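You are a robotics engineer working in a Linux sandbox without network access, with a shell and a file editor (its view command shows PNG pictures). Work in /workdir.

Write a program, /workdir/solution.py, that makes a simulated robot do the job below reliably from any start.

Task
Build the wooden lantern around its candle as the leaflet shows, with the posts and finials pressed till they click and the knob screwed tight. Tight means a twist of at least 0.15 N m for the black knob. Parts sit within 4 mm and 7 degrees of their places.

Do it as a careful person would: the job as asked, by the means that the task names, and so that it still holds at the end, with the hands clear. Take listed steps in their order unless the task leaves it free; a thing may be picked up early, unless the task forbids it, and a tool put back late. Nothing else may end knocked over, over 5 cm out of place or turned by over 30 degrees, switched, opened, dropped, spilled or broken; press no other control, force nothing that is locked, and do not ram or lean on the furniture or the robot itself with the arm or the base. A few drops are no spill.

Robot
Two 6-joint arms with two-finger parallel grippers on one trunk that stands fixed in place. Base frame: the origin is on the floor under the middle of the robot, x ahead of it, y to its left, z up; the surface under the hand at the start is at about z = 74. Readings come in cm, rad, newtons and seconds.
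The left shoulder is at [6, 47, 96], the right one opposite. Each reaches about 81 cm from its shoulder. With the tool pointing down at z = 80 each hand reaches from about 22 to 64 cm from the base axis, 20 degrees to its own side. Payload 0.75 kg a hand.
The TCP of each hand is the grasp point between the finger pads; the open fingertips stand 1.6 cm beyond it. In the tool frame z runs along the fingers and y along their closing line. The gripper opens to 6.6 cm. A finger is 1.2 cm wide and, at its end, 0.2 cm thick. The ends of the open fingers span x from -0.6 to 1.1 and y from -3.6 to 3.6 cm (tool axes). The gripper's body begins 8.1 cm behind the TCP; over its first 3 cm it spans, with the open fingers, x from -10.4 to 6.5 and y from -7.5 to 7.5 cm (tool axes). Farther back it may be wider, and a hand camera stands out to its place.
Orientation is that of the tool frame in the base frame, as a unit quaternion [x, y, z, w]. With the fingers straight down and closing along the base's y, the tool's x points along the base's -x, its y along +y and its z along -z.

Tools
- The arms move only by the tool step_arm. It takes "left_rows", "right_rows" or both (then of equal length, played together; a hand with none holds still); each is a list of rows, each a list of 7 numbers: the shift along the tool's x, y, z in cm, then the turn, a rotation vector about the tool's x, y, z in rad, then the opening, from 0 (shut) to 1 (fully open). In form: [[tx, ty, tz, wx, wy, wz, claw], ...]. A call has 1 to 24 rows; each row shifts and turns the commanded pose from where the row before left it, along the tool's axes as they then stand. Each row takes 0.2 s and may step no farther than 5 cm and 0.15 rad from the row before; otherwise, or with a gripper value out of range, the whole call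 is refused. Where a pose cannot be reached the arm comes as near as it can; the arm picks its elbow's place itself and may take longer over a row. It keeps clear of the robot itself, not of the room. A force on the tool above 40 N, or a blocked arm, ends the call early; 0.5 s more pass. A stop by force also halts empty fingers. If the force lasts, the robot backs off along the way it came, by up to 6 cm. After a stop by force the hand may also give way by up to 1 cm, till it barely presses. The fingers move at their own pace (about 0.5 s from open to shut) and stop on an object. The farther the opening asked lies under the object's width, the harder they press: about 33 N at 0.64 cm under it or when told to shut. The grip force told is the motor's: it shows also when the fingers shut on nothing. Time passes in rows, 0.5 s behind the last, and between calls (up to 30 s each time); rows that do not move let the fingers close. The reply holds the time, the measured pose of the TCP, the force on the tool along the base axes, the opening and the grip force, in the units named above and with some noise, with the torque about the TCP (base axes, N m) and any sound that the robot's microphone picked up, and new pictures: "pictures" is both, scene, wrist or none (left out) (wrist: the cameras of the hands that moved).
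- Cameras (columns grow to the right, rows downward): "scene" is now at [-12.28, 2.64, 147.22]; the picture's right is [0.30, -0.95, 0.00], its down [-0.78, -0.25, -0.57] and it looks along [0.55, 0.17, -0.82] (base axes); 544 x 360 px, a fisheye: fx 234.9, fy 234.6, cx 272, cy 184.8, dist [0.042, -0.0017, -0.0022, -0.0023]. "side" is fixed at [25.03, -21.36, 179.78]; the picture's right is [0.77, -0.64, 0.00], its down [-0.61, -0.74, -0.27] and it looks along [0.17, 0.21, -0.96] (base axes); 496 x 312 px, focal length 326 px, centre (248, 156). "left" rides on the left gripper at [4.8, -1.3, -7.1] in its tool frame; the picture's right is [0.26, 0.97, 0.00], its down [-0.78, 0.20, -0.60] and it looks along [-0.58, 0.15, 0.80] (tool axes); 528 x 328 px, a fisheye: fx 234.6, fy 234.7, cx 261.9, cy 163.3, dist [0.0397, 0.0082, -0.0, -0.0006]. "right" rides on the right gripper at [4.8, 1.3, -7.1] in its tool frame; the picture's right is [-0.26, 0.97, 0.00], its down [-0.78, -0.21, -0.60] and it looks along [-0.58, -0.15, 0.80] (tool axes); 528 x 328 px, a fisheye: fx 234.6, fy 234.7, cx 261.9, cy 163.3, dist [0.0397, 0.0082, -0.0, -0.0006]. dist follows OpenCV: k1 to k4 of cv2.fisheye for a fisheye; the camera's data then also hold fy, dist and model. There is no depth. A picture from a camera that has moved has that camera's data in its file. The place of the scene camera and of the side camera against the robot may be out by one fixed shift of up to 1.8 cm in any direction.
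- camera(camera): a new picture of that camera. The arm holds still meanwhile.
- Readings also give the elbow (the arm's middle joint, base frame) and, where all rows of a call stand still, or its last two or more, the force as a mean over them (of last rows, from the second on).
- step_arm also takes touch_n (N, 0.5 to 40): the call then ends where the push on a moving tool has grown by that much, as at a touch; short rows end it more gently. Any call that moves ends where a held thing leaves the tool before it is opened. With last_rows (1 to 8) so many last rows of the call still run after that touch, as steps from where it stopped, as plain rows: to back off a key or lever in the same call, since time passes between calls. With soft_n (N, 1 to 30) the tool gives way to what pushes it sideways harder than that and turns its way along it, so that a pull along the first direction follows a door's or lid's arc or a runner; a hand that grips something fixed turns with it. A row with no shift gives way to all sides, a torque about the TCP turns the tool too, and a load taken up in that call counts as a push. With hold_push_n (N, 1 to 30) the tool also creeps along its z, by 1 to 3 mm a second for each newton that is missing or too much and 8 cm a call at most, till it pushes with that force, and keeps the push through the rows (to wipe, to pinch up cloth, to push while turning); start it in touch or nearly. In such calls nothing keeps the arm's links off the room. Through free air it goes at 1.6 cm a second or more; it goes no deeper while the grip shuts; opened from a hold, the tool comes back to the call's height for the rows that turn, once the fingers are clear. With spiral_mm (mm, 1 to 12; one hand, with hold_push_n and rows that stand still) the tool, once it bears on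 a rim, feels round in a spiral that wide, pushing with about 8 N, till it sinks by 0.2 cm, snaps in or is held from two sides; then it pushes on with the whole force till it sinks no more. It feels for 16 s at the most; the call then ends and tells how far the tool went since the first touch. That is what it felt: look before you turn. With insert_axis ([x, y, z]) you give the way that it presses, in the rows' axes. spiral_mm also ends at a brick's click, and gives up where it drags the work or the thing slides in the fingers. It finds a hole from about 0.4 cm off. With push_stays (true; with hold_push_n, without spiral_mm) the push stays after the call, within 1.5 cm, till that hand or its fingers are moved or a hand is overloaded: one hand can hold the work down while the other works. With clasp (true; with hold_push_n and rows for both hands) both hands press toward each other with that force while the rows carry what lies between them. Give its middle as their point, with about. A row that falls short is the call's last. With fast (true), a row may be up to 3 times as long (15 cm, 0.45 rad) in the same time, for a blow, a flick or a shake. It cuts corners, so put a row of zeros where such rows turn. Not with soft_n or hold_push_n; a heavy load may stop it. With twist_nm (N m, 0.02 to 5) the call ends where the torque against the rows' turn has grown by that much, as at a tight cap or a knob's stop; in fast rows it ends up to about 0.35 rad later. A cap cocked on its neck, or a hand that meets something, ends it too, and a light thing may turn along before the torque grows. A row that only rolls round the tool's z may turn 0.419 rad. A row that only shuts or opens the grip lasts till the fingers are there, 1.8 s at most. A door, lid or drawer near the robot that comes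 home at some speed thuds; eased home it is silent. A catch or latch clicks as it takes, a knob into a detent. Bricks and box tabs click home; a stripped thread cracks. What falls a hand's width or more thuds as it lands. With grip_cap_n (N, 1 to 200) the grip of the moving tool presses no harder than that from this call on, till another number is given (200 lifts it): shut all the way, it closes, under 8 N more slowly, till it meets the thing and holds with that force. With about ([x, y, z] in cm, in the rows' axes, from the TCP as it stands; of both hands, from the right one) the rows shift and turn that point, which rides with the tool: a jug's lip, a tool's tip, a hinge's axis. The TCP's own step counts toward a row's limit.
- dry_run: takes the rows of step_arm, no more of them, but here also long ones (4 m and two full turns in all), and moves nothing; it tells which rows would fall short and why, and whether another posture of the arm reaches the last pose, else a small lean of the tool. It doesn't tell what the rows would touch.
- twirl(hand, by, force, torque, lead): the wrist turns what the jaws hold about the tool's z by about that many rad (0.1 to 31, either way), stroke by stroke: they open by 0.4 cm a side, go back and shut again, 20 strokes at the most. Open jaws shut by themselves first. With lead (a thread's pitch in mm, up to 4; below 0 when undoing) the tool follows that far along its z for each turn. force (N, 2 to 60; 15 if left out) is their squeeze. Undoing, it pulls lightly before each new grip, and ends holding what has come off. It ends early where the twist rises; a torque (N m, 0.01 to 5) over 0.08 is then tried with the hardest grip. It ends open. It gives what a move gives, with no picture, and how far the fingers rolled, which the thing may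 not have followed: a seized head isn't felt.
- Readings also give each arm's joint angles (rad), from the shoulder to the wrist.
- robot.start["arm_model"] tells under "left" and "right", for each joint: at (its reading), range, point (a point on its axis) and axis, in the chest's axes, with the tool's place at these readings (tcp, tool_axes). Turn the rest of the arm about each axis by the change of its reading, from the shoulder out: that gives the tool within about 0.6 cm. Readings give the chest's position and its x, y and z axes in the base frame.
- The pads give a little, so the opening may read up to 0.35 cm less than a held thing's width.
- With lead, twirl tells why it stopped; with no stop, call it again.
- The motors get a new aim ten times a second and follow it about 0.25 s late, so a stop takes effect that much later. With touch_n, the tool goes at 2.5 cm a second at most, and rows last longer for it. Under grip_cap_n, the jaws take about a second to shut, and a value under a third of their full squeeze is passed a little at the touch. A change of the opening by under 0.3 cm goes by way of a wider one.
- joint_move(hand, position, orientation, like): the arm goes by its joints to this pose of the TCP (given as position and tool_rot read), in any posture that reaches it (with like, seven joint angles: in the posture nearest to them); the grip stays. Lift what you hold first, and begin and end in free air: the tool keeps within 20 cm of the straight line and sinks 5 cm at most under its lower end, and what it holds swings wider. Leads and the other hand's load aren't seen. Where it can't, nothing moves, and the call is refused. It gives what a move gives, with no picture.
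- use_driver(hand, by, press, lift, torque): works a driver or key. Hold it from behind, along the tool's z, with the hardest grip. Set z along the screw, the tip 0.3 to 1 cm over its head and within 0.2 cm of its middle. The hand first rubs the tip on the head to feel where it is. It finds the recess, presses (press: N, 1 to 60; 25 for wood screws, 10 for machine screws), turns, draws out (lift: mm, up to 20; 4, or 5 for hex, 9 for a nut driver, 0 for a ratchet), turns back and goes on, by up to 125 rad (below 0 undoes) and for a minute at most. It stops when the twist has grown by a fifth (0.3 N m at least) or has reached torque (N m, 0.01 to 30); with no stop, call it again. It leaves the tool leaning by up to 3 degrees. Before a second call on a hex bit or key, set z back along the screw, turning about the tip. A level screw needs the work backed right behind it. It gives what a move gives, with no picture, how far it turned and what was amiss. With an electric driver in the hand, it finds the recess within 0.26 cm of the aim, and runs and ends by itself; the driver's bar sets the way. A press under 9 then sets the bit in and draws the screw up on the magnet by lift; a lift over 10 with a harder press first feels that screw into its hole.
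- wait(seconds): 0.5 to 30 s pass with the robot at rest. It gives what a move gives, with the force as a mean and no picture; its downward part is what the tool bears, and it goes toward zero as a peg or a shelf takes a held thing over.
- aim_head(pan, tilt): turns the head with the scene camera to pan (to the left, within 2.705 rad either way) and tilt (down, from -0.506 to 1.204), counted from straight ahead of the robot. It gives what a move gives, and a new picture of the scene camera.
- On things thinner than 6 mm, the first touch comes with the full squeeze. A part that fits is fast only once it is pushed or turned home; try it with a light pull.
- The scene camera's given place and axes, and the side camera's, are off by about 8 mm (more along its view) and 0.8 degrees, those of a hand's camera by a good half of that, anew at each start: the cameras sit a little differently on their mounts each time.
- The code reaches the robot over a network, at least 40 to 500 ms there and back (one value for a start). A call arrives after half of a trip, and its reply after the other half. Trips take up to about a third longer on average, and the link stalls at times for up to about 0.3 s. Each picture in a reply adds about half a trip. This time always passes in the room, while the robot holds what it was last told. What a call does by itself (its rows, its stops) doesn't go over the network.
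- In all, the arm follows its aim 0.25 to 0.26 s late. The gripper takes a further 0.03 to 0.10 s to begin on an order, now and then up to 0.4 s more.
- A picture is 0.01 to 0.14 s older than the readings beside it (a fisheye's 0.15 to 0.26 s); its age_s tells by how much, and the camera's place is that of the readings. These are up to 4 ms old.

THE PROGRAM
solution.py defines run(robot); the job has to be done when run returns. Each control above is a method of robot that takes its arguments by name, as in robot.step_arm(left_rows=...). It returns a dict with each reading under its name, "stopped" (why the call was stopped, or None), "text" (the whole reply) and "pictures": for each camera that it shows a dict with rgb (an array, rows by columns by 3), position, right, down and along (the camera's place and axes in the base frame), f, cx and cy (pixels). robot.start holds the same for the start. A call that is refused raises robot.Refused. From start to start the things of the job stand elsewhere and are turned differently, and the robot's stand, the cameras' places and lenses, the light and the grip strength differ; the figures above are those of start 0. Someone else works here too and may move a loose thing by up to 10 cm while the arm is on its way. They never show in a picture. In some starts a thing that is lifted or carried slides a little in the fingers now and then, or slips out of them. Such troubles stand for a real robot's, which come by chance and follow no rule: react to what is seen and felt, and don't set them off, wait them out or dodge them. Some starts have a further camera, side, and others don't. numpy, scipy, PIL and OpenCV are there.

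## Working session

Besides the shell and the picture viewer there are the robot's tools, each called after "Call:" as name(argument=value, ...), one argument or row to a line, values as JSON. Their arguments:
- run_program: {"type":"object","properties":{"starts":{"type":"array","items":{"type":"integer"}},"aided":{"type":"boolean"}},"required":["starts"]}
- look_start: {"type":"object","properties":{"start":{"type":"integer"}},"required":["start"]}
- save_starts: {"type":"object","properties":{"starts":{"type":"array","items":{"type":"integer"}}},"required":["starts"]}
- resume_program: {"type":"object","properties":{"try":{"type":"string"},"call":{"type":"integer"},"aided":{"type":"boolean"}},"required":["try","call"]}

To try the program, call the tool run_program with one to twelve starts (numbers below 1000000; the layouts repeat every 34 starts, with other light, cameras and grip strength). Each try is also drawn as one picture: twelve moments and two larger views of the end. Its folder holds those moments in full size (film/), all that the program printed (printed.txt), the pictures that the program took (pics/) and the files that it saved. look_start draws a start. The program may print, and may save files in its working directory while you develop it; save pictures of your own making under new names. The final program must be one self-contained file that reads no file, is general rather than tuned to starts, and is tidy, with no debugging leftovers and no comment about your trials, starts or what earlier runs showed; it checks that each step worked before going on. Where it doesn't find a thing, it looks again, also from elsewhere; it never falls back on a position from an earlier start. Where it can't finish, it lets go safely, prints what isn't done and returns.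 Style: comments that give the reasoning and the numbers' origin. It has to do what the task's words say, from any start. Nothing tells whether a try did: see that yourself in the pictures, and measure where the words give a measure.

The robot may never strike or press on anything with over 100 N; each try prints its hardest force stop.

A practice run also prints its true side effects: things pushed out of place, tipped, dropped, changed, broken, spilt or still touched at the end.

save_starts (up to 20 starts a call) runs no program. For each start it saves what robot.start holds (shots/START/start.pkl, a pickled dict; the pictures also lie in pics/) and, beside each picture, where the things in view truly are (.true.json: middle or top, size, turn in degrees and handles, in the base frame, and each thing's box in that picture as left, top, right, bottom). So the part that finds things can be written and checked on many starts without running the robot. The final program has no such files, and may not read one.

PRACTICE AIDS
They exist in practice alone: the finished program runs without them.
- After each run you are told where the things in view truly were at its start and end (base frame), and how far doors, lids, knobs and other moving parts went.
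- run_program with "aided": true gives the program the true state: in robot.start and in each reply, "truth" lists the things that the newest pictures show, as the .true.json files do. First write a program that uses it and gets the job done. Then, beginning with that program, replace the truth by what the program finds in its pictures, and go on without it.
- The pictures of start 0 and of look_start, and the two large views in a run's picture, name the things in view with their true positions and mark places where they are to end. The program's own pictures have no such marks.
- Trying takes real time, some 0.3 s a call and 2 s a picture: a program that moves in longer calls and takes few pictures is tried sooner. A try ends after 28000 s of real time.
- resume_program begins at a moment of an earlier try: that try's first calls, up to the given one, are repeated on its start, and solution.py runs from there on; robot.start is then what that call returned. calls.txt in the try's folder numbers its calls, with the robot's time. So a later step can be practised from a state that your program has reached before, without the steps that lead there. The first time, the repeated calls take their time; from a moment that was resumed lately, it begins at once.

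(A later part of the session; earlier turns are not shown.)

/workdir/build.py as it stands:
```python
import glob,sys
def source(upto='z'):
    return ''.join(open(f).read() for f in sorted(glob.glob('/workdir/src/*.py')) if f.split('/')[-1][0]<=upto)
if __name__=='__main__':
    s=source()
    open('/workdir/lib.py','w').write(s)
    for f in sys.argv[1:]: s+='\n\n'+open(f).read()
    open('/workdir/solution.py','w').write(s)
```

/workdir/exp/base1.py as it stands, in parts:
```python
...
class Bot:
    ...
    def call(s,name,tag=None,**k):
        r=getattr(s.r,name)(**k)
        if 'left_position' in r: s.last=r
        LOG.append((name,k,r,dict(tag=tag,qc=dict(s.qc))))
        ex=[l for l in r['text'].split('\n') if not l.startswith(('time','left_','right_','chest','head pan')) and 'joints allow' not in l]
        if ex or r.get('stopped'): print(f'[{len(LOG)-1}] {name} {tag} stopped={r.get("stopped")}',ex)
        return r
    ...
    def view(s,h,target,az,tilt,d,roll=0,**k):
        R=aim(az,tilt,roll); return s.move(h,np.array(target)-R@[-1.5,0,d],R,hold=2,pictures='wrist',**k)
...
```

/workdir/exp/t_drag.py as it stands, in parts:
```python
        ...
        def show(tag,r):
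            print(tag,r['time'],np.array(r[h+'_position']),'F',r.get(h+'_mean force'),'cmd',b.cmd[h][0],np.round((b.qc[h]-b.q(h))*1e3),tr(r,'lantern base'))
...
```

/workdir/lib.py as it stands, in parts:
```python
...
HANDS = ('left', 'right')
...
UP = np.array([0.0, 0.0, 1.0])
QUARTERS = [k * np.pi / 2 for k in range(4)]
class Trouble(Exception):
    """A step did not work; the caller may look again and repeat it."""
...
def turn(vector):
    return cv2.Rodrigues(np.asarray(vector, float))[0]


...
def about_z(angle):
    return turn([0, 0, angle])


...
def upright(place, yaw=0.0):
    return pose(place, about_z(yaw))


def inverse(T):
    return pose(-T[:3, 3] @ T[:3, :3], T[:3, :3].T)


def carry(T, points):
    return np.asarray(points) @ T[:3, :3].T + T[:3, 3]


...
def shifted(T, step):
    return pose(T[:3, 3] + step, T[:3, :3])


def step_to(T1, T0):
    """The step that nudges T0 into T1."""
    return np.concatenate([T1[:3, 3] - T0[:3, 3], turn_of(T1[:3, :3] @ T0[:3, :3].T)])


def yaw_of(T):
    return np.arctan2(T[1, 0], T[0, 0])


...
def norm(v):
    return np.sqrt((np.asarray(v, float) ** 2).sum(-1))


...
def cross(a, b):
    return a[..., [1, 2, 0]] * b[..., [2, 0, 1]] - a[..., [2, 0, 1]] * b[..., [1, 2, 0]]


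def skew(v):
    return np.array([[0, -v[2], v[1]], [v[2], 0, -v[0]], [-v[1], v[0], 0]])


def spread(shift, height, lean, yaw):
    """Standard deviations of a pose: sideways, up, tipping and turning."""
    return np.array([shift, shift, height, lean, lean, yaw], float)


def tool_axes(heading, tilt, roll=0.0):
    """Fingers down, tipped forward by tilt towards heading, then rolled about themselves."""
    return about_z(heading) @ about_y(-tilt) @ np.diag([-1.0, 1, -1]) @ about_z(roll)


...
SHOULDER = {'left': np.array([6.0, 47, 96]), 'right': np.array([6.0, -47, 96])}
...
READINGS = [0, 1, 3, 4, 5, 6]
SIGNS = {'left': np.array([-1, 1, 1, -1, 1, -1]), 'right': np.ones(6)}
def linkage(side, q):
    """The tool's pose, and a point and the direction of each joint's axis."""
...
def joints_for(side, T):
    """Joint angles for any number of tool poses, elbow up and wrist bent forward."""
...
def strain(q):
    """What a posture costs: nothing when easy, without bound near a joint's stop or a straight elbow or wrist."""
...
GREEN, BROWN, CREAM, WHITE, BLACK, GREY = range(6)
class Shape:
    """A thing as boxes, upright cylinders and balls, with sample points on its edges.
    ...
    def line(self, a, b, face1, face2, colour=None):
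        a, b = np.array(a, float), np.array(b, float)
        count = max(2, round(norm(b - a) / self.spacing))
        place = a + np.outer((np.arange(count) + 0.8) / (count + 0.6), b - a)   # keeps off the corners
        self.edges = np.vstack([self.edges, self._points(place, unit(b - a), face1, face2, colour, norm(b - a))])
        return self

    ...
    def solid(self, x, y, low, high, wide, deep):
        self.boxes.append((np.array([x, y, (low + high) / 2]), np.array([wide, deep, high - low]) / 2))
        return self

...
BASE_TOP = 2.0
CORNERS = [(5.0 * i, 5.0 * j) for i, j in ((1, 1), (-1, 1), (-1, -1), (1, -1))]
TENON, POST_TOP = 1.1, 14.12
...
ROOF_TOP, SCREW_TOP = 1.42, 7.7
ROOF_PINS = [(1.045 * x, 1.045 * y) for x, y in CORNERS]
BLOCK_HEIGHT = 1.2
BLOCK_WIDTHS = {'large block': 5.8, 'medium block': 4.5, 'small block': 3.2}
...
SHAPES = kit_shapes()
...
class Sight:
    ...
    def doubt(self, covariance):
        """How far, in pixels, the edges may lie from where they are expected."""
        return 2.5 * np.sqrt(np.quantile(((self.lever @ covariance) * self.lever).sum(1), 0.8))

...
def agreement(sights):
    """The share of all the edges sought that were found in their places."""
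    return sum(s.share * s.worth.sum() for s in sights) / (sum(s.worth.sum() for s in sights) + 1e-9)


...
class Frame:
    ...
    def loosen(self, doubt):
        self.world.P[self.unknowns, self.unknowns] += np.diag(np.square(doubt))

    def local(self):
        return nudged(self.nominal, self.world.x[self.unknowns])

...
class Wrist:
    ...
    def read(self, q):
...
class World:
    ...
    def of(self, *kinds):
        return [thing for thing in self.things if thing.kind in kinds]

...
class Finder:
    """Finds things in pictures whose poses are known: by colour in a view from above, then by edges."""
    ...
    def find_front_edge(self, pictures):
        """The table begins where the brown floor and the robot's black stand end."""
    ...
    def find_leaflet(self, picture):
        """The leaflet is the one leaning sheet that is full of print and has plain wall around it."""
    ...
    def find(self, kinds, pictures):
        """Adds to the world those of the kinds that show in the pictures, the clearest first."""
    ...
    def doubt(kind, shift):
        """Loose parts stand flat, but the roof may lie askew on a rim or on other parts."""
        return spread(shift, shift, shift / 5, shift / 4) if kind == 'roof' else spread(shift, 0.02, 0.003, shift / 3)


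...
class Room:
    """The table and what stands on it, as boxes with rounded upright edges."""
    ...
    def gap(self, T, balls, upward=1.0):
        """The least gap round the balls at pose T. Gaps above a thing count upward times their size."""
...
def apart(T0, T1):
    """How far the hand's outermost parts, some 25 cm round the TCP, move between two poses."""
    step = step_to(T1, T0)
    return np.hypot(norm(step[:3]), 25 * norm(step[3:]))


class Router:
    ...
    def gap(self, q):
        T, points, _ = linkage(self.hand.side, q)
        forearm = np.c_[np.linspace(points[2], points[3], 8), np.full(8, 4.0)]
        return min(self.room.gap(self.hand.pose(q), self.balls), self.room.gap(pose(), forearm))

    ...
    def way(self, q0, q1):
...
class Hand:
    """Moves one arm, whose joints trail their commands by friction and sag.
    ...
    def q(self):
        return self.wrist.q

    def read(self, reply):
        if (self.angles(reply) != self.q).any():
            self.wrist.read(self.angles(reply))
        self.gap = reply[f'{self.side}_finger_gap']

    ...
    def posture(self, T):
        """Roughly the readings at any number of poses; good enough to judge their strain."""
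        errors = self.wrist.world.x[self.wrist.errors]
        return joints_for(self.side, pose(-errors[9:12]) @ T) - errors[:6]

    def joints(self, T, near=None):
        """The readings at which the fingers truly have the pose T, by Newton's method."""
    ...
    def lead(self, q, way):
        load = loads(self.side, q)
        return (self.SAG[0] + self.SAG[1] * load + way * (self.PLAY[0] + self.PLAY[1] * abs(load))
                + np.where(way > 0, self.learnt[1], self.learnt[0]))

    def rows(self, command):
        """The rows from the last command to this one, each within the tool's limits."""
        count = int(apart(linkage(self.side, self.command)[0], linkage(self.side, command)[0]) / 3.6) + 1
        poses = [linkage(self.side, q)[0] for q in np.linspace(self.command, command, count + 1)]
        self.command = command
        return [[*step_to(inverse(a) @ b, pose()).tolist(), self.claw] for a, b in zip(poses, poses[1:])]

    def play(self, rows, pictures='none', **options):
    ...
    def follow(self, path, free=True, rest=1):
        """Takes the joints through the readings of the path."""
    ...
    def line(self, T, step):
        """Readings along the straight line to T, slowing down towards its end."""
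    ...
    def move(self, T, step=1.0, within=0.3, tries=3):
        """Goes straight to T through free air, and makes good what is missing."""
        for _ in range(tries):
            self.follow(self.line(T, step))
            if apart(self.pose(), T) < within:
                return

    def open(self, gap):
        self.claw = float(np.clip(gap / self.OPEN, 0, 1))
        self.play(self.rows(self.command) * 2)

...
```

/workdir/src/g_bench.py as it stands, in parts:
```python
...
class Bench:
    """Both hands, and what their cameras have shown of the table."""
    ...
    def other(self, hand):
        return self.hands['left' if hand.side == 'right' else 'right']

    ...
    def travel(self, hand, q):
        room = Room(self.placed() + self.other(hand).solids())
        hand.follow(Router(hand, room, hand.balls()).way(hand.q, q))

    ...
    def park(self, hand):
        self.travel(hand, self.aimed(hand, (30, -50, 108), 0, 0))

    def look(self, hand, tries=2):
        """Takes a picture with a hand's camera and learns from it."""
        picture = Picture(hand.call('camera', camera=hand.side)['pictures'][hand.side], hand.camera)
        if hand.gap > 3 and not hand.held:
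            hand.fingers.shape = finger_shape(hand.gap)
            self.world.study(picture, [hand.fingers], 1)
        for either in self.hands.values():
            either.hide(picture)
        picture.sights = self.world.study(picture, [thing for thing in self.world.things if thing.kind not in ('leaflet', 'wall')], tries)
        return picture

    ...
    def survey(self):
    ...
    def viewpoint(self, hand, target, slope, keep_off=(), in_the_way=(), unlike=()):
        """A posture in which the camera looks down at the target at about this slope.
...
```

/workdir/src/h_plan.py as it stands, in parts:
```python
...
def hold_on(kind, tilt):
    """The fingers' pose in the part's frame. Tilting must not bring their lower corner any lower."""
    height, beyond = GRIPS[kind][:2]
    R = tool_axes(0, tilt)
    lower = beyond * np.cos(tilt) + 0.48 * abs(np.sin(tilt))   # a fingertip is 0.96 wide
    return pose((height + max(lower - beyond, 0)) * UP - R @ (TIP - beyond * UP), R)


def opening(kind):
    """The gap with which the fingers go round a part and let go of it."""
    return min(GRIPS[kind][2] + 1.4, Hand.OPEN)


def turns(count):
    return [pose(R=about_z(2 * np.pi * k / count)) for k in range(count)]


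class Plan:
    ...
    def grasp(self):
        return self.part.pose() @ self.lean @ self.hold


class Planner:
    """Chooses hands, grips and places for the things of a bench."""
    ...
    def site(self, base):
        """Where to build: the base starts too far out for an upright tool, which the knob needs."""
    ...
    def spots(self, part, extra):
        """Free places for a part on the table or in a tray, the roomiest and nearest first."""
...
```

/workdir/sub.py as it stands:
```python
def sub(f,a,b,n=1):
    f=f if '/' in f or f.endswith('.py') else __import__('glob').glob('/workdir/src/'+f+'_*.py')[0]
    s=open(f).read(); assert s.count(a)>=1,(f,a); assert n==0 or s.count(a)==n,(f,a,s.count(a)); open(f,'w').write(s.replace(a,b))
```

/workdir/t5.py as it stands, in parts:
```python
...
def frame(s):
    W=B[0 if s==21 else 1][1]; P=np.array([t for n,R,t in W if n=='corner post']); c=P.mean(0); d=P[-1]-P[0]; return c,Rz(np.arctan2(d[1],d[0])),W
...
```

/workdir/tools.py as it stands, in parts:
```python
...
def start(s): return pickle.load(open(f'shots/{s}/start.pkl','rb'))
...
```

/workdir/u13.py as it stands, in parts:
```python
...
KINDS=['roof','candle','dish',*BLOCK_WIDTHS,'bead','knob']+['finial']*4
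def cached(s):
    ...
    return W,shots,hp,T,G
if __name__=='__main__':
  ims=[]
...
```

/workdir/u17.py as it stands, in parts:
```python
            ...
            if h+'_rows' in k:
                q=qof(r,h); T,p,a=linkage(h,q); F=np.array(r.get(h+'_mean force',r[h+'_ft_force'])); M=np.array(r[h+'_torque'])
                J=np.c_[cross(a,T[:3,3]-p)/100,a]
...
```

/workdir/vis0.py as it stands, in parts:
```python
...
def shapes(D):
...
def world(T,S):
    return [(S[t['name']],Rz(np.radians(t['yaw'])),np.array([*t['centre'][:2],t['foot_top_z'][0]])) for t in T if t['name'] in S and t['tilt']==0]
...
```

```bash
cd /workdir; cat > src/i_job.py <<'E'


# ---------------------------------------------------------------- building

class Seat:
    """Where a part belongs: a pose on an owner (None: on the table), and the heights at which it can catch on the way in."""

    def __init__(self, kind, owner, T, gates, clicks=False):
        self.kind, self.owner, self.T, self.gates, self.clicks = kind, owner, T, gates, clicks

    def pose(self):
        return self.T if self.owner is None else self.owner.pose() @ self.T

    def goals(self):
        return [self.pose() @ spin for spin in turns(GRIPS[self.kind][3])]


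def seats_for(kind, base, roof):
    """The leaflet's places for one kind of part."""
    if kind == 'post':
        return [Seat(kind, base, pose((x, y, BASE_TOP - TENON)), [TENON], clicks=True) for x, y in CORNERS]
    if kind == 'panel':
        return [Seat(kind, base, pose(R=about_z(yaw)) @ pose((0, 5.0, BASE_TOP)), [POST_TOP - TENON]) for yaw in QUARTERS]
    if kind == 'finial':
        return [Seat(kind, roof, pose((x, y, ROOF_TOP)), [0.7], clicks=True) for x, y in ROOF_PINS]
    owner, height, tops = {
        'dish': (base, BASE_TOP, [BASE_TOP + 0.7]), 'candle': (base, BASE_TOP + 0.7, [BASE_TOP + 1.5]),
        'roof': (base, BASE_TOP - TENON + POST_TOP, [BASE_TOP - TENON + 15.0]),
        'bead': (roof, ROOF_TOP + 3 * BLOCK_HEIGHT, [SCREW_TOP]), 'knob': (roof, ROOF_TOP + 3 * BLOCK_HEIGHT + 1.8, [SCREW_TOP]),
        **{name: (roof, ROOF_TOP + k * BLOCK_HEIGHT, [SCREW_TOP, 4.8]) for k, name in enumerate(BLOCK_WIDTHS)}}[kind]
    return [Seat(kind, owner, pose(height * UP), [top - height for top in tops])]


class Builder:
    ORDER = ['dish', 'candle'] + ['post'] * 4 + ['panel'] * 4 + ['roof', *BLOCK_WIDTHS, 'bead', 'knob'] + ['finial'] * 4

    def __init__(self, robot):
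        self.bench = Bench(robot)
        self.world, self.planner = self.bench.world, Planner(self.bench)
        self.todo = ['survey', 'base'] + self.ORDER
        self.fitted, self.site = [], None

    def loose(self, kind):
        return [thing for thing in self.world.of(kind) if thing not in self.fitted]

    def watch(self, plan, seat):
        """Brings the other hand to where it sees the seat and is out of the way."""
        hand, bench = plan.hand, self.bench
        watcher, put = bench.other(hand), plan.goal @ plan.hold
        poses = [shifted(put, height * UP) for height in (0, seat.gates[0] + 1, seat.gates[0] + 5)]
        poses += [T @ pose(-back * UP) for T in (put, plan.grasp()) for back in (0, 8)]
        solids = [hand.solids(hand.posture(T)) for T in poses]
        load = [(plan.part.shape, shifted(plan.goal, height * UP)) for height in (0, seat.gates[0] + 3)]
        bench.travel(watcher, bench.viewpoint(watcher, plan.goal[:3, 3] + seat.gates[0] * UP, 0.6,
                                              sum(solids, hand.solids() + load), solids[1]))

    def sees(self, hand, part):
        sight = self.bench.look(hand).sights[part]
        return sight.share > 0.4 or sight.worth.sum() < 8

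    def pick(self, plan):
        hand, part, bench = plan.hand, plan.part, self.bench
        hand.open(hand.OPEN)
        backs = [back for back in (11, 9, 7, 5.5) if np.isfinite(strain(hand.posture(plan.grasp() @ pose(-back * UP))))]
        bench.travel(hand, hand.joints(plan.grasp() @ pose(-max(backs + [BACK_OFF]) * UP)))
        part.loosen(bench.finder.doubt(part.kind, 0.1 if part.parent else 0.2))
        if not self.sees(hand, part):
            raise Trouble(f'the {part.kind} is not where it was')
        if not plan.lean[1, 2]:
            hand.open(opening(part.kind))
        hand.move(plan.grasp() @ pose(-(BACK_OFF - 1) * UP), step=1.6, tries=1)
        if not self.sees(hand, part):
            raise Trouble(f'the {part.kind} is not where it was')
        for _ in range(3):
            hand.move(plan.grasp(), step=0.8, tries=1)
            bench.look(hand)
            if (abs(step_to(inverse(plan.grasp()) @ hand.pose(), pose())[:3]) < [0.15, 0.15, 0.12]).all():
                break
        before = inverse(hand.pose()) @ part.pose() @ plan.lean
        hand.open(0)
        if not -0.4 < hand.gap - GRIPS[part.kind][2] < 0.3:
            raise Trouble(f'the fingers closed to {hand.gap} cm on the {part.kind}')
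        # The pads centre the part between them and turn it flat against them.
        grip = carry(before, GRIPS[part.kind][0] * UP)
        square = turn(cross(before[:3, :3] @ plan.hold[:3, 1], np.array([0.0, 1, 0])))
        part.put(pose(grip * [1, 0, 1], square) @ pose(-grip) @ before, np.zeros(6), hand.fingers)
        part.loosen([0.06, 0.03, 0.06, 0.006, 0.015, 0.01], about=grip)
        hand.held = part
        hand.follow(hand.line(shifted(hand.pose(), 2.5 * UP), 0.5), free=False)
        bench.look(hand)

    def align(self, hand, seat, height, within):
        """Holds the part this high over its seat, by what both cameras show."""
        part, bench = hand.held, self.bench
        for attempt in range(5):
            bench.look(hand)
            bench.look(bench.other(hand))
            goal = shifted(min(seat.goals(), key=lambda T: apart(T, part.pose())), height * UP)
            miss = step_to(goal, part.pose())
            if attempt == 4 or norm(miss[:2]) + abs(miss[5]) * part.shape.half[0] < within and abs(miss[2]) < 0.15 and norm(miss[3:5]) < 0.012:
                return goal
            hand.move(goal @ inverse(part.local()), step=0.6, within=0.1, tries=2)

    def lower(self, hand, seat, height):
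        """Goes straight down to this height over the seat; returns how far the part stayed above it."""
        def above():
            return hand.held.pose()[2, 3] - seat.pose()[2, 3] - height

        hand.follow(hand.line(shifted(hand.pose(), -above() * UP), 0.4), free=False)
        return above()

    def fit(self, plan, seat):
        hand, part, bench = plan.hand, plan.part, self.bench
        top = seat.gates[0]
        goal = shifted(plan.goal, (top + 1.5) * UP)
        bench.travel(hand, hand.joints(goal @ inverse(part.local())))
        part.loosen([0.1, 0.02, 0.1, 0.004, 0.03, 0.006], about=np.zeros(3))
        if seat.owner is None:
            bench.look(hand)
            hand.move(shifted(plan.goal, 0.6 * UP) @ inverse(part.local()), step=0.6)
            self.lower(hand, seat, -0.2)
        else:
            self.align(hand, seat, top + 0.8, 0.3)
            for gate in seat.gates:
                for attempt in range(6):
                    self.align(hand, seat, gate + 0.25, 0.05)
                    if self.lower(hand, seat, gate - 0.7) < 0.35:
                        break
                    hand.move(shifted(hand.pose(), 0.4 * UP), step=0.3, tries=1)
                else:
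                    raise Trouble(f'the {part.kind} does not go in')
            self.lower(hand, seat, -0.1)
            for force in (10, 18, 26) if seat.clicks else (5,):
                if 'click' in hand.press(force)['text']:
                    break
            hand.press(0)
        self.let_go(hand, seat)

    def let_go(self, hand, seat):
        part, bench = hand.held, self.bench
        hand.open(opening(part.kind))
        hand.held = None
        if seat.owner is None:
            T = part.pose()
            part.put(upright([*T[:2, 3], seat.pose()[2, 3]], yaw_of(T)), bench.finder.doubt(part.kind, 0.2))
        else:
            goal = min(seat.goals(), key=lambda T: apart(T, part.pose()))
            part.put(inverse(seat.owner.pose()) @ goal, spread(0.04, 0.1, 0.006, 0.02), seat.owner)
            self.fitted.append(part)
            self.world.of('base')[0].loosen(spread(0.15, 0.002, 0.0002, 0.015))
        hand.move(hand.pose() @ pose(-BACK_OFF * UP), step=1.0, tries=1)
        hand.open(hand.OPEN)
        bench.look(hand)
        bench.look(bench.other(hand))

    def transfer(self, plan, seat):
        self.watch(plan, seat)
        self.pick(plan)
        self.fit(plan, seat)

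    def set_aside(self, part, extra):
        """Moves a part to a free spot from which a hand can later bring it to its seat."""
        base = pose() if self.site is None else self.site
        for place in self.planner.spots(part, extra)[:12]:
            seat = Seat(part.kind, None, pose(place), [0.0])
            plan = self.planner.plan(part, seat.goals(), 0, extra=())
            if plan and plan.cost < 3:
                return self.transfer(plan, seat)
        raise Trouble(f'there is no place to set the {part.kind} aside')

    def move_base(self):
        base = self.world.of('base')[0]
        self.site = self.planner.site(base) if self.site is None else self.site
        lantern = [(SHAPES['lantern'], self.site)]
        for part in self.world.of(*LOOSE):
            if Room(lantern).gap(part.pose(), np.array([[0, 0, 1, part.shape.half[0]]]), upward=100) < 3.0:
                self.set_aside(part, lantern)
        seat = Seat('base', None, self.site, [0.0])
        self.transfer(self.planner.plan(base, seat.goals(), 0), seat)

    def add(self, kind):
        base, roof = self.world.of('base')[0], self.world.of('roof')[0]
        seats = [seat for seat in seats_for(kind, base, roof)
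                 if all(norm(seat.pose()[:3, 3] - part.pose()[:3, 3]) > 2 for part in self.fitted if part.kind == kind)]
        # The rack is emptied from the front and the seats are filled from the back: nothing then blocks reach or view.
        seat = max(seats, key=lambda seat: norm(seat.pose()[:3, 3] - SHOULDER['left']))
        part = min(self.loose(kind), key=lambda part: norm(part.pose()[:3, 3] - SHOULDER['left']))
        plan = self.planner.plan(part, seat.goals(), seat.gates[0], upright_tool=kind == 'knob')
        if plan is None:
            raise Trouble(f'no hand can bring the {kind} to its place')
        self.transfer(plan, seat)

    def step(self, name):
        if name == 'survey':
            self.bench.survey()
        elif name == 'base':
            self.move_base()
        else:
            self.add(name)

    def build(self):
        while self.todo:
            self.step(self.todo[0])
            self.todo.pop(0)


def run(robot):
    Builder(robot).build()
E
python - <<'E'
from sub import sub
sub('c','''    def loosen(self, doubt):
        self.world.P[self.unknowns, self.unknowns] += np.diag(np.square(doubt))
''','''    def loosen(self, doubt, about=None):
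        """Adds doubt; that of the turn may be about another point of the parent frame."""
        lever = np.eye(6)
        if about is not None:
            lever[:3, 3:] = skew(about - self.local()[:3, 3])
        self.world.P[self.unknowns, self.unknowns] += lever @ np.diag(np.square(doubt)) @ lever.T
''')
sub('h',"'base': (2.45, 0.35, 0.66, 24)","'base': (2.45, 0.35, 0.66, 4)")
sub('h','''        for tilt in [0.0] if upright_tool else sorted(np.arange(-1.05, 1.1, 0.15), key=abs):
            hold, cost = hold_on(kind, tilt), 1.5 * tilt ** 2
''','''        tilts = [0.0] if upright_tool else sorted(np.arange(-1.05, 1.1, 0.15), key=abs)
        for tilt, round_peg in itertools.product(tilts, turns(24)[:6 if kind == 'base' else 1]):
            hold, cost = round_peg @ hold_on(kind, tilt), 1.5 * tilt ** 2
''')
sub('h','+ [0, 0, 0.3, 0]','+ [0, 0, 0.2, 0]')
sub('b',"    shapes['wall'] =","    shapes['lantern'] = Shape(BROWN, 1.0).solid(0, 0, 0, 17.5, 14.5, 14.5).solid(0, 0, 17.5, 25.0, 5.8, 5.8)\n    shapes['wall'] =")
sub('a','''(bend > 0.4) & (pitch''','''(bend > 0.4) & (bend < 2.4) & (pitch''')
sub('f','''    def open(self, gap):
        self.claw = float(np.clip(gap / self.OPEN, 0, 1))
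        self.play(self.rows(self.command) * 2)
''','''    def open(self, gap):
        claw = float(np.clip(gap / self.OPEN, 0, 1))
        if claw != self.claw:
            self.claw = claw
            self.play(self.rows(self.command) * 2)

    def press(self, force):
        """Presses straight down from where the tool rests, by loading each joint with its share of the force."""
        tool, points, axes = linkage(self.side, self.q)
        torques = -force * cross(axes, tool[:3, 3] - points)[:, 2] / 100
        command = self.q + self.lead(self.q, np.sign(torques) * (abs(torques) > 0.3)) + torques / self.STIFFNESS
        return self.play([row for q in np.linspace(self.command, command, 5)[1:] for row in self.rows(q)])
''')
sub('f','''    TICK =''','''    STIFFNESS = np.array([70, 265, 240, 70, 190, 20])   # N m a rad, measured by pressing
    TICK =''')
E
cat > harness.py <<'E'
# ================= development harness (not part of the final program)
import pickle, time, traceback, os, sys
np.set_printoptions(precision=2, suppress=True, linewidth=200, legacy='1.25')
OPT = {}
exec(open('/workdir/opt.py').read())
class Proxy:
    def __init__(s, robot, n=0):
        s.r, s.start, s.n, s.f, s.t = robot, robot.start, n, open('log.pkl', 'wb'), 0
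        s.Refused = robot.Refused; s.keep('start', {}, robot.start)
    def keep(s, name, k, r):
        r = dict(r); r['pictures'] = {c: {a: b for a, b in p.items() if a != 'rgb'} for c, p in r.get('pictures', {}).items()}
        ex = {h: (H.command.copy(), H.way.copy(), H.learnt.copy(), H.held and H.held.kind) for h, H in B[0].bench.hands.items()} if B else None
        pickle.dump((name, k, r, ex), s.f); s.f.flush()
    def __getattr__(s, name):
        def call(**k):
            r = getattr(s.r, name)(**k); s.n += 1; s.keep(name, k, r); s.t = r.get('time', s.t)
            ex = [l for l in r['text'].split('\n') if l and not l.startswith(('time', 'left_', 'right_', 'chest', 'head pan')) and 'joints allow' not in l]
            if ex: log('   !', name, ex)
            return r
        return call
B, PX, LOGF, NPIC = [], [], [], [0]
def log(*a):
    print(f'[{PX[0].n} {PX[0].t:.0f}s]', *a, file=LOGF[0], flush=True)
class Pk(pickle.Pickler):
    def persistent_id(s, o):
        if isinstance(o, Proxy): return ('robot', 0)
        if isinstance(o, type) and globals().get(o.__name__) is o and o.__module__ == Builder.__module__: return ('class', o.__name__)
        if isinstance(o, Shape):
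            for k, v in SHAPES.items():
                if v is o: return ('shape', k)
class Un(pickle.Unpickler):
    def persistent_load(s, p): return PX[0] if p[0] == 'robot' else globals()[p[1]] if p[0] == 'class' else SHAPES[p[1]]
def hook(cls, name, before=None, after=None):
    if not hasattr(cls, name): return
    old = getattr(cls, name)
    def new(*a, **k):
        if before: before(*a, **k)
        r = old(*a, **k)
        if after: after(r, *a, **k)
        return r
    setattr(cls, name, new)
def checkpoint(b, name, *a):
    log('=====', name, 'cpu %.0f' % time.process_time())
    with open(f'cp{PX[0].n}.pkl', 'wb') as f: Pk(f).dump(b)
def looked(p, bench, hand, *a, **k):
    S = p.sights; NPIC[0] += 1; dots = []
    for s in S.values():
        if s.count and hasattr(s, 'spots'):
            g = s.hit & (abs(((s.found - s.spots) * s.across).sum(1)) < 1.1) if hasattr(s, 'found') and len(s.found) == len(s.spots) else np.zeros(s.count, bool)
            dots.append(np.c_[s.spots, g].astype(np.float32))
    pickle.dump((PX[0].n, hand.side, np.vstack(dots) if dots else np.zeros((0, 3)), np.packbits(p.free)), DOTS); DOTS.flush()
    held = [h.held for h in bench.hands.values() if h.held]; f = OPT.get('focus')
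    t = lambda x: '%s %.2f/%d' % (x.kind[:4], S[x].share, S[x].worth.sum())
    s = ''
    if held and OPT.get('seat'):
        goal = min(OPT['seat'].goals(), key=lambda T: apart(T, held[0].pose())); m = step_to(held[0].pose(), goal)
        if norm(m[:2]) < 3: s = 'miss %s %s' % (m[:3], (m[3:] * 1000).round())
        s += ' inhand %s' % (bench.world.x[held[0].unknowns] * [1, 1, 1, 100, 100, 100])[[0, 2, 4]]
    elif f in S and OPT.get('plan') and hand is OPT['plan'].hand and f.parent is OPT['par']:
        s = 'off %s' % (inverse(OPT['plan'].grasp()) @ hand.pose())[:3, 3]
    log('look', hand.side[0], '%.2f' % agreement(S.values()), t(f) if f in S else '', s, *['LOW ' + t(x) for x in S if x is not f and S[x].worth.sum() > 15 and S[x].share < .25 and hasattr(S[x], 'found')])
def transferring(b, plan, seat):
    OPT.update(focus=plan.part, seat=seat, plan=plan, par=plan.part.parent); T = plan.goal @ plan.hold
    log('plan', plan.part.kind, plan.hand.side, 'cost %.1f' % plan.cost, 'tilt %.2f' % np.arcsin(-plan.hold[2, 0]), 'lean %.2f' % plan.lean[1, 2], plan.part.pose()[:3, 3], '->', plan.goal[:3, 3], 'q', plan.hand.posture(plan.grasp())[3:], plan.hand.posture(T)[3:])
hook(Builder, 'step', checkpoint); hook(Bench, 'look', None, looked); hook(Builder, 'transfer', transferring)
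hook(Builder, 'lower', None, lambda r, b, hand, seat, h, *a, **k: log('lower to %.2f: above %.2f' % (h, r)))
hook(Hand, 'press', None, lambda r, h, f, *a, **k: log('press', f, r[h.side + '_ft_force'], 'z %.2f' % h.pose()[2, 3], 'gap', h.gap))
hook(Hand, 'open', None, lambda r, h, g: g == 0 and log('shut', h.gap))
hook(Finder, 'find', None, lambda r, f, kinds, *a, **k: log('found', len(r), 'of', len(kinds), [(t.kind[:3], *t.pose()[:2, 3].round(1)) for t in r]))
def run(robot):
    global DOTS
    LOGF.append(open('log.txt', 'w')); DOTS = open('dots.pkl', 'wb'); cp = OPT.get('resume')
    PX.append(Proxy(robot, int(cp.split('cp')[-1][:-4]) if cp else 0))
    B.append(Un(open(cp, 'rb')).load() if cp else Builder(PX[0])); b = B[0]
    if 'steps' in OPT: b.todo = b.todo[:OPT['steps']]
    if 'patch' in OPT: OPT['patch'](b)
    try: b.build()
    except BaseException as e:
        log(traceback.format_exc()); print('FAILED', b.todo[:1], repr(e))
    checkpoint(b, 'end'); print('calls', PX[0].n, 'pics', NPIC[0], 'cpu %.0f' % time.process_time(), 'left', len(b.todo))
E
echo "OPT.update(steps=5)" > opt.py
python build.py harness.py && python -c "import solution"
```

```text
(no output)
```

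Call:
run_program(
  starts=[36],
  aided=true,
)

```text
start 36: the program ran to its end; ended at 25 s after 9 calls; force stops 0; side effects: none; picture: runs/010_start36/film.png
truly, at the start (base frame, cm): lantern base middle [53.9, -1.3, 75.3], turned 23.0 degrees; candle dish middle [36.0, -36.9, 75.2], turned -161.0 degrees; battery candle middle [39.4, -29.5, 78.9], turned -95.0 degrees; cross panel middle [45.7, 35.9, 80.9], turned -85.0 degrees; cross panel middle [50.8, 36.3, 80.9], turned -85.0 degrees; cross panel middle [56.0, 36.8, 80.9], turned -85.0 degrees; cross panel middle [61.2, 37.2, 80.9], turned -85.0 degrees; roof plate middle [54.2, -27.6, 79.6], turned 94.0 degrees; large roof block middle [38.9, -19.6, 75.1], turned 14.0 degrees; medium roof block middle [34.9, -47.8, 74.6], turned 176.0 degrees; small roof block middle [47.7, -51.6, 74.6], turned -83.0 degrees; white bead middle [32.5, 12.5, 74.9], turned 45.0 degrees; corner post middle [46.8, 22.9, 82.0], turned -85.0 degrees; corner post middle [52.0, 23.4, 82.0], turned -85.0 degrees; corner post middle [57.1, 23.8, 82.0], turned -85.0 degrees; corner post middle [62.3, 24.2, 82.0], turned -85.0 degrees
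truly, at the end (base frame, cm): lantern base middle [53.9, -1.3, 75.3], turned 23.0 degrees; candle dish middle [36.0, -36.9, 75.2], turned -161.0 degrees; battery candle middle [39.4, -29.5, 78.9], turned -95.0 degrees; cross panel middle [45.7, 35.9, 80.9], turned -85.0 degrees; cross panel middle [50.8, 36.3, 80.9], turned -85.0 degrees; cross panel middle [56.0, 36.8, 80.9], turned -85.0 degrees; cross panel middle [61.2, 37.2, 80.9], turned -85.0 degrees; roof plate middle [54.2, -27.6, 79.6], turned 94.0 degrees; large roof block middle [38.9, -19.6, 75.1], turned 14.0 degrees; medium roof block middle [34.9, -47.8, 74.6], turned 176.0 degrees; small roof block middle [47.7, -51.6, 74.6], turned -83.0 degrees; white bead middle [32.5, 12.5, 74.9], turned 45.0 degrees; corner post middle [46.8, 22.9, 82.0], turned -85.0 degrees; corner post middle [52.0, 23.4, 82.0], turned -85.0 degrees; corner post middle [57.1, 23.8, 82.0], turned -85.0 degrees; corner post middle [62.3, 24.2, 82.0], turned -85.0 degrees
FAILED ['survey'] KeyError('left_joint angles')
calls 9 pics 0 cpu 3 left 5
```

```bash
cd /workdir; d=$(ls -d runs/*_start36 | tail -1); echo $d; cut -c1-260 $d/log.txt | tail -120
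```

```text
runs/010_start36
[0 0s] ===== survey cpu 1
[9 24s]    ! camera ['taken']
[9 24s] Traceback (most recent call last):
  File "solution.py", line 1786, in run
    try: b.build()
         ~~~~~~~^^
  File "solution.py", line 1702, in build
    self.step(self.todo[0])
    ~~~~~~~~~^^^^^^^^^^^^^^
  File "solution.py", line 1747, in new
    r = old(*a, **k)
  File "solution.py", line 1694, in step
    self.bench.survey()
    ~~~~~~~~~~~~~~~~~^^
  File "solution.py", line 1333, in survey
    pictures = self.sweep() + [from_head]
               ~~~~~~~~~~^^
  File "solution.py", line 1324, in sweep
    pictures.append(self.look(hand, tries=8))
                    ~~~~~~~~~^^^^^^^^^^^^^^^
  File "solution.py", line 1747, in new
    r = old(*a, **k)
  File "solution.py", line 1278, in look
    picture = Picture(hand.call('camera', camera=hand.side)['pictures'][hand.side], hand.camera)
                      ~~~~~~~~~^^^^^^^^^^^^^^^^^^^^^^^^^^^^
  File "solution.py", line 1109, in call
    hand.read(reply)
    ~~~~~~~~~^^^^^^^
  File "solution.py", line 1102, in read
    if (self.angles(reply) != self.q).any():
        ~~~~~~~~~~~^^^^^^^
  File "solution.py", line 1095, in angles
    return np.array(reply[f'{self.side}_joint angles'])[READINGS] * SIGNS[self.side]
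                    ~~~~~^^^^^^^^^^^^^^^^^^^^^^^^^^^^^
KeyError: 'left_joint angles'

[9 24s] ===== end cpu 3
```

```bash
cd /workdir; export OMP_NUM_THREADS=1 OPENBLAS_NUM_THREADS=1; python - <<'E'
from sub import sub
sub('g',"hand.call('camera', camera=hand.side)","hand.robot.camera(camera=hand.side)")
E
cat > fake.py <<'E'
# kinematic dry run of the job logic on recorded layouts (no vision, no physics)
import build,sys,time,pickle,os,glob,traceback,types
src=build.source()+'\n'+open('harness.py').read().replace("exec(open('/workdir/opt.py').read())","")
exec(compile(src,'lib_fake','exec')); open('lib_fake','w').write(src)
class Fake:
    class Refused(Exception): pass
    def __init__(s):
        s.start=pickle.load(open('/workdir/shots/0/start.pkl','rb')); s.t=0
        s.q={h:np.array(s.start[h+'_joint angles'])[READINGS]*SIGNS[h] for h in HANDS}; s.g={h:6.6 for h in HANDS}; s.rows=0
    def reply(s):
        r=dict(stopped=None,text='click',time=s.t,pictures={})
        for h in HANDS:
            r[h+'_joint angles']=np.insert(s.q[h]*SIGNS[h],2,0); r[h+'_finger_gap']=s.g[h]; r[h+'_ft_force']=[0,0,0]; r[h+'_torque']=[0,0,0]
        return r
    def joint_move(s,**k): return s.reply()
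    def wait(s,**k): return s.reply()
    def twirl(s,**k): s.g[k['hand']]=4; return {**s.reply(),'text':'twist'}
    def step_arm(s,**k):
        for h in HANDS:
            for row in k.get(h+'_rows',[]):
                assert norm(row[:3])<=5 and norm(row[3:6])<=.15,row
                T=linkage(h,s.q[h])[0]@pose(row[:3],turn(row[3:6])); s.q[h]=joints_for(h,T); s.g[h]=row[6]*6.6 or GRIPS[OPT['focus'].kind][2]; s.t+=.2
        s.t+=.7; return s.reply()
Hand.SAG=Hand.SAG*0; Hand.PLAY=Hand.PLAY*0; Hand.STIFFNESS=Hand.STIFFNESS*1e5
class AnySight(dict):
    def __missing__(s,k): return types.SimpleNamespace(share=1.,worth=np.ones(30),count=30)
def nolook(b,h,*a,**k): NPIC[0]+=1; return types.SimpleNamespace(sights=AnySight(),T=h.camera.pose())
Bench.look=nolook
def layout(n):
    return pickle.load(open(f'/workdir/layouts/{n}.pkl','rb'))
def fake(n,verbose=False):
    os.chdir('/tmp'); LOGF[:]=[open(f'/tmp/fake{n}.txt','w')]; PX[:]=[Proxy(Fake())]; B[:]=[]; B.append(Builder(PX[0])); b=B[0]; things,front=layout(n); made=[]; NPIC[0]=0
    for kind,T,par in things: made.append(b.world.add(kind,T,np.zeros(6),None if par is None else made[par]))
    b.bench.finder.front=front; b.todo.pop(0); t0=time.process_time()
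    for h in b.bench.hands.values(): b.bench.park(h)
    try: b.build(); res='ok'
    except Exception as e: res='FAILED %s %r'%(b.todo[:1],e); log(traceback.format_exc()); verbose and traceback.print_exc()
    txt=open(f'/tmp/fake{n}.txt').read().split('\n'); P=[l.split() for l in txt if ' plan ' in l]
    print(n,res,'site',None if b.site is None else b.site[:2,3],'t %.0f cpu %.0f pics %d'%(PX[0].t,time.process_time()-t0,NPIC[0]),'moves',len(P),'hard:',' '.join('%s:%s:%s'%(p[3][:3],p[p.index('cost')-1][0],p[p.index('cost')+1]) for p in P if float(p[p.index('cost')+1])>2.5),flush=True)
def checkpoint(*a): pass
Pk=lambda f:types.SimpleNamespace(dump=lambda b:None)
if __name__=='__main__':
    for n in sys.argv[1:]: fake(int(n),len(sys.argv)==2)
E
mkdir -p layouts; cat > u18.py <<'E'
from u13 import *
for s in range(34,46):
    W,shots,hp,T,G=cached(s); F=Finder(W); F.find_leaflet(hp); F.find_front_edge(shots+[hp]); F.find(KINDS,shots+[hp])
    W.add('wall', shifted(pose(W.of('tray')[1].pose()[:3, 3]), (0, -42, 0)), np.zeros(6))
    pickle.dump(([(t.kind,t.local(),None if t.parent is None else W.things.index(t.parent)) for t in W.things],F.front),open(f'layouts/{s%34}.pkl','wb')); print(s,len(W.things),end=' | ')
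E
python u18.py; python fake.py 2
```

```text
34 27 | 35 27 | 36 27 | 37 26 | 38 27 | 39 27 | 40 27 | 41 27 | 42 27 | 43 27 | 44 27 | 45 27 | 2 FAILED ['base'] Trouble('there is no place to set the roof aside') site [36.  5.] t 8 cpu 1 pics 0 moves 0 hard: Traceback (most recent call last):
  File "/workdir/fake.py", line 36, in fake
    try: b.build(); res='ok'
         ~~~~~~~^^
  File "lib_fake", line 1702, in build
  File "lib_fake", line 1746, in new
  File "lib_fake", line 1696, in step
  File "lib_fake", line 1676, in move_base
  File "lib_fake", line 1668, in set_aside
Trouble: there is no place to set the roof aside
```

```bash
cd /workdir; export OMP_NUM_THREADS=1 OPENBLAS_NUM_THREADS=1; python - <<'E'
s=open('src/i_job.py').read()
a=s.index('    def set_aside'); b=s.index('    def step(self')
s=s[:a]+'''    def set_aside(self, part, onward, extra=()):
        """Moves a part to a free spot from which onward finds a plan for it."""
        options = []
        for k, place in enumerate(self.planner.spots(part, extra)):
            plan = self.planner.plan(part, [pose(place) @ spin for spin in turns(24)], 0)
            later = plan and onward(plan.goal)
            if later:
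                options.append((plan.cost + later.cost + 0.1 * k, plan))
            if options and min(cost for cost, _ in options) < 1.5 + 0.5 * k:
                plan = min(options, key=lambda option: option[0])[1]
                return self.transfer(plan, Seat(part.kind, None, plan.goal, [0.0]))
        raise Trouble(f'there is no place to set the {part.kind} aside')

    def move_base(self):
        """Clears the site of what would lie under the lantern or be hard to take beside it, and brings the base there."""
        base = self.world.of('base')[0]
        self.site = self.planner.site(base) if self.site is None else self.site
        lantern = [(SHAPES['lantern'], self.site)]
        for part in sorted(self.world.of(*LOOSE), key=lambda part: -part.shape.height):
            def beside_lantern(T):
                return self.planner.plan(part, [T @ spin for spin in turns(GRIPS[part.kind][3])], 0, T, lantern)

            gap = abs(carry(inverse(self.site), part.pose()[:3, 3])[:2]).max() - base.shape.half[0] - part.shape.half[0]
            if gap < 8 and part.kind != 'roof':
                plan = gap > 2 and beside_lantern(part.pose())
                if not plan or plan.cost > 3:
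                    self.set_aside(part, beside_lantern, lantern)
        seat = Seat('base', None, self.site, [0.0])
        self.transfer(self.planner.plan(base, seat.goals(), 0), seat)

    def add(self, kind):
        base, roof = self.world.of('base')[0], self.world.of('roof')[0]
        seats = [seat for seat in seats_for(kind, base, roof)
                 if all(norm(seat.pose()[:3, 3] - part.pose()[:3, 3]) > 2 for part in self.fitted if part.kind == kind)]
        # The rack is emptied from the front and the seats are filled from the back: nothing then blocks reach or view.
        seat = max(seats, key=lambda seat: norm(seat.pose()[:3, 3] - SHOULDER['left']))
        part = min(self.loose(kind), key=lambda part: norm(part.pose()[:3, 3] - SHOULDER['left']))

        def to_seat(start=None):
            return self.planner.plan(part, seat.goals(), seat.gates[0], start, upright_tool=kind == 'knob')

        plan = to_seat()
        if part.parent is None and (plan is None or plan.cost > 6):   # it has to change hands or grips
            self.set_aside(part, to_seat)
            plan = to_seat()
        if plan is None:
            raise Trouble(f'no hand can bring the {kind} to its place')
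        self.transfer(plan, seat)

'''+s[b:]
open('src/i_job.py','w').write(s)
E
python fake.py 2
```

```text
2 FAILED ['knob'] Trouble('there is no place to set the knob aside') site [36.  5.] t 805 cpu 55 pics 243 moves 18 hard: dis:r:4.3Traceback (most recent call last):
  File "/workdir/fake.py", line 36, in fake
    try: b.build(); res='ok'
         ~~~~~~~^^
  File "lib_fake", line 1719, in build
  File "lib_fake", line 1763, in new
  File "lib_fake", line 1715, in step
  File "lib_fake", line 1703, in add
  File "lib_fake", line 1671, in set_aside
Trouble: there is no place to set the knob aside
```

```bash
cd /workdir; grep -E "plan|=====" /tmp/fake2.txt | cut -c1-200 | grep -v ===== ; python - <<'E'
from lib import *
import pickle
np.set_printoptions(precision=2,suppress=True)
th,fr=pickle.load(open('layouts/2.pkl','rb')); print(fr,[(k,T[:2,3]) for k,T,p in th if p is None])
for r in (46,48,50,52,54):
  print(r,[strain(joints_for('left',pose([6+r,47,z],tool_axes(0,0)))).round(1) for z in (88,92,97.4,99,100.5,101.5)])
E
```

```text
[2 8s] plan bead right cost 1.5 tilt 0.60 lean 0.00 [32.68 13.14 74.  ] -> [ 44. -10.  74.] q [ 0.49  0.61 -0.84] [ 0.61  1.27 -2.05]
[18 50s] plan finial left cost 0.9 tilt -0.15 lean 0.00 [34.08  8.16 73.99] -> [32. 24. 74.] q [0.02 1.15 0.09] [0.01 0.81 0.05]
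[32 84s] plan base right cost 1.5 tilt -0.60 lean 0.00 [54.31 -1.09 74.01] -> [36.  5. 74.] q [0.48 0.65 2.3 ] [0.67 1.1  1.5 ]
[48 128s] plan dish right cost 4.3 tilt -0.15 lean 0.00 [ 36.12 -36.65  74.52] -> [35.98  4.97 76.  ] q [-0.03  0.76 -0.13] [0.1  1.15 2.45]
[66 171s] plan candle right cost 0.2 tilt -0.30 lean 0.00 [ 39.35 -29.4   74.53] -> [35.98  4.97 76.7 ] q [-0.02  1.19 -0.05] [-0.17  0.96 -2.59]
[85 210s] plan post left cost 0.4 tilt -0.30 lean 0.00 [47.27 23.16 74.52] -> [40.09 -0.78 74.9 ] q [0.26 0.83 2.31] [-0.25  1.17 -2.2 ]
[106 260s] plan post left cost 0.0 tilt 0.00 lean 0.00 [52.48 23.58 74.51] -> [30.23  0.86 74.9 ] q [ 0.    1.3  -0.54] [ 0.    1.29 -2.49]
[124 298s] plan post left cost 0.1 tilt -0.15 lean 0.00 [57.69 24.01 74.51] -> [41.74  9.08 74.9 ] q [0.08 1.21 2.57] [0.11 1.11 2.41]
[142 337s] plan post left cost 0.4 tilt -0.45 lean 0.00 [62.86 24.43 74.51] -> [31.87 10.72 74.9 ] q [0.28 0.89 2.48] [0.27 1.59 0.61]
[162 386s] plan panel left cost 0.6 tilt -0.45 lean 0.00 [46.24 36.12 74.51] -> [35.16  0.04 76.  ] q [0.39 1.34 0.89] [0.45 0.99 1.94]
[183 444s] plan panel left cost 0.6 tilt -0.45 lean 0.00 [51.42 36.54 74.51] -> [40.91  4.15 76.  ] q [0.4  1.42 0.97] [-0.45  0.99 -1.94]
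[203 493s] plan panel left cost 0.0 tilt 0.00 lean 0.00 [56.58 36.93 74.51] -> [31.05  5.79 76.  ] q [-0.    1.27 -1.84] [ 0.    1.22 -2.43]
[222 537s] plan panel left cost 0.9 tilt -0.45 lean 0.00 [61.79 37.37 74.51] -> [36.8  9.9 76. ] q [-0.47  1.32 -1.54] [0.48 0.79 1.98]
[243 589s] plan roof right cost 0.5 tilt 0.45 lean 0.00 [ 54.37 -27.37  75.99] -> [35.98  4.97 89.02] q [ 0.53  1.01 -1.7 ] [ 0.21  0.98 -0.5 ]
[263 633s] plan large block right cost 1.9 tilt 0.45 lean 0.00 [ 38.98 -19.4   74.5 ] -> [35.98  4.97 90.44] q [-0.39  1.17  2.4 ] [ 0.22  0.95 -0.51]
[282 681s] plan medium block right cost 2.2 tilt 0.45 lean 0.00 [ 35.   -47.54  74.02] -> [35.98  4.97 91.64] q [-0.67  0.73  2.48] [ 0.21  0.99 -0.5 ]
[303 727s] plan small block right cost 2.2 tilt 0.45 lean 0.00 [ 47.94 -51.4   74.  ] -> [35.98  4.97 92.84] q [ 0.48  1.03 -2.29] [ 0.21  1.02 -0.49]
[324 769s] plan bead right cost 0.8 tilt 0.45 lean 0.00 [ 43.97 -10.02  74.  ] -> [35.98  4.97 94.04] q [ 0.48  1.18 -1.96] [ 0.06  1.   -0.13]
(np.float64(27.490000000000006), np.float64(0.010000000000000286)) [('tray', array([51.36, 30.42])), ('tray', array([ 48.84, -29.14])), ('base', array([54.31, -1.09])), ('leaflet', array([77.2,  9.3])), ('roof', array([ 54.37, -27.37])), ('candle', array([ 39.35, -29.4 ])), ('knob', array([ 36.51, -10.53])), ('small block', array([ 47.94, -51.4 ])), ('medium block', array([ 35.  , -47.54])), ('finial', array([34.08,  8.16])), ('finial', array([ 43.57, -39.75])), ('finial', array([ 71.49, -23.51])), ('large block', array([ 38.98, -19.4 ])), ('dish', array([ 36.12, -36.65])), ('bead', array([32.68, 13.14])), ('finial', array([ 29.14, -31.46])), ('wall', array([ 48.84, -71.14]))]
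46 [np.float64(0.0), np.float64(0.0), np.float64(0.0), np.float64(0.0), np.float64(0.0), np.float64(0.0)]
48 [np.float64(0.0), np.float64(0.0), np.float64(0.0), np.float64(0.0), np.float64(0.0), np.float64(0.0)]
50 [np.float64(0.0), np.float64(0.0), np.float64(0.0), np.float64(0.0), np.float64(0.1), np.float64(0.2)]
52 [np.float64(0.0), np.float64(0.0), np.float64(0.2), np.float64(0.5), np.float64(0.8), np.float64(1.1)]
54 [np.float64(0.0), np.float64(0.3), np.float64(1.2), np.float64(1.9), np.float64(2.8), np.float64(inf)]
```

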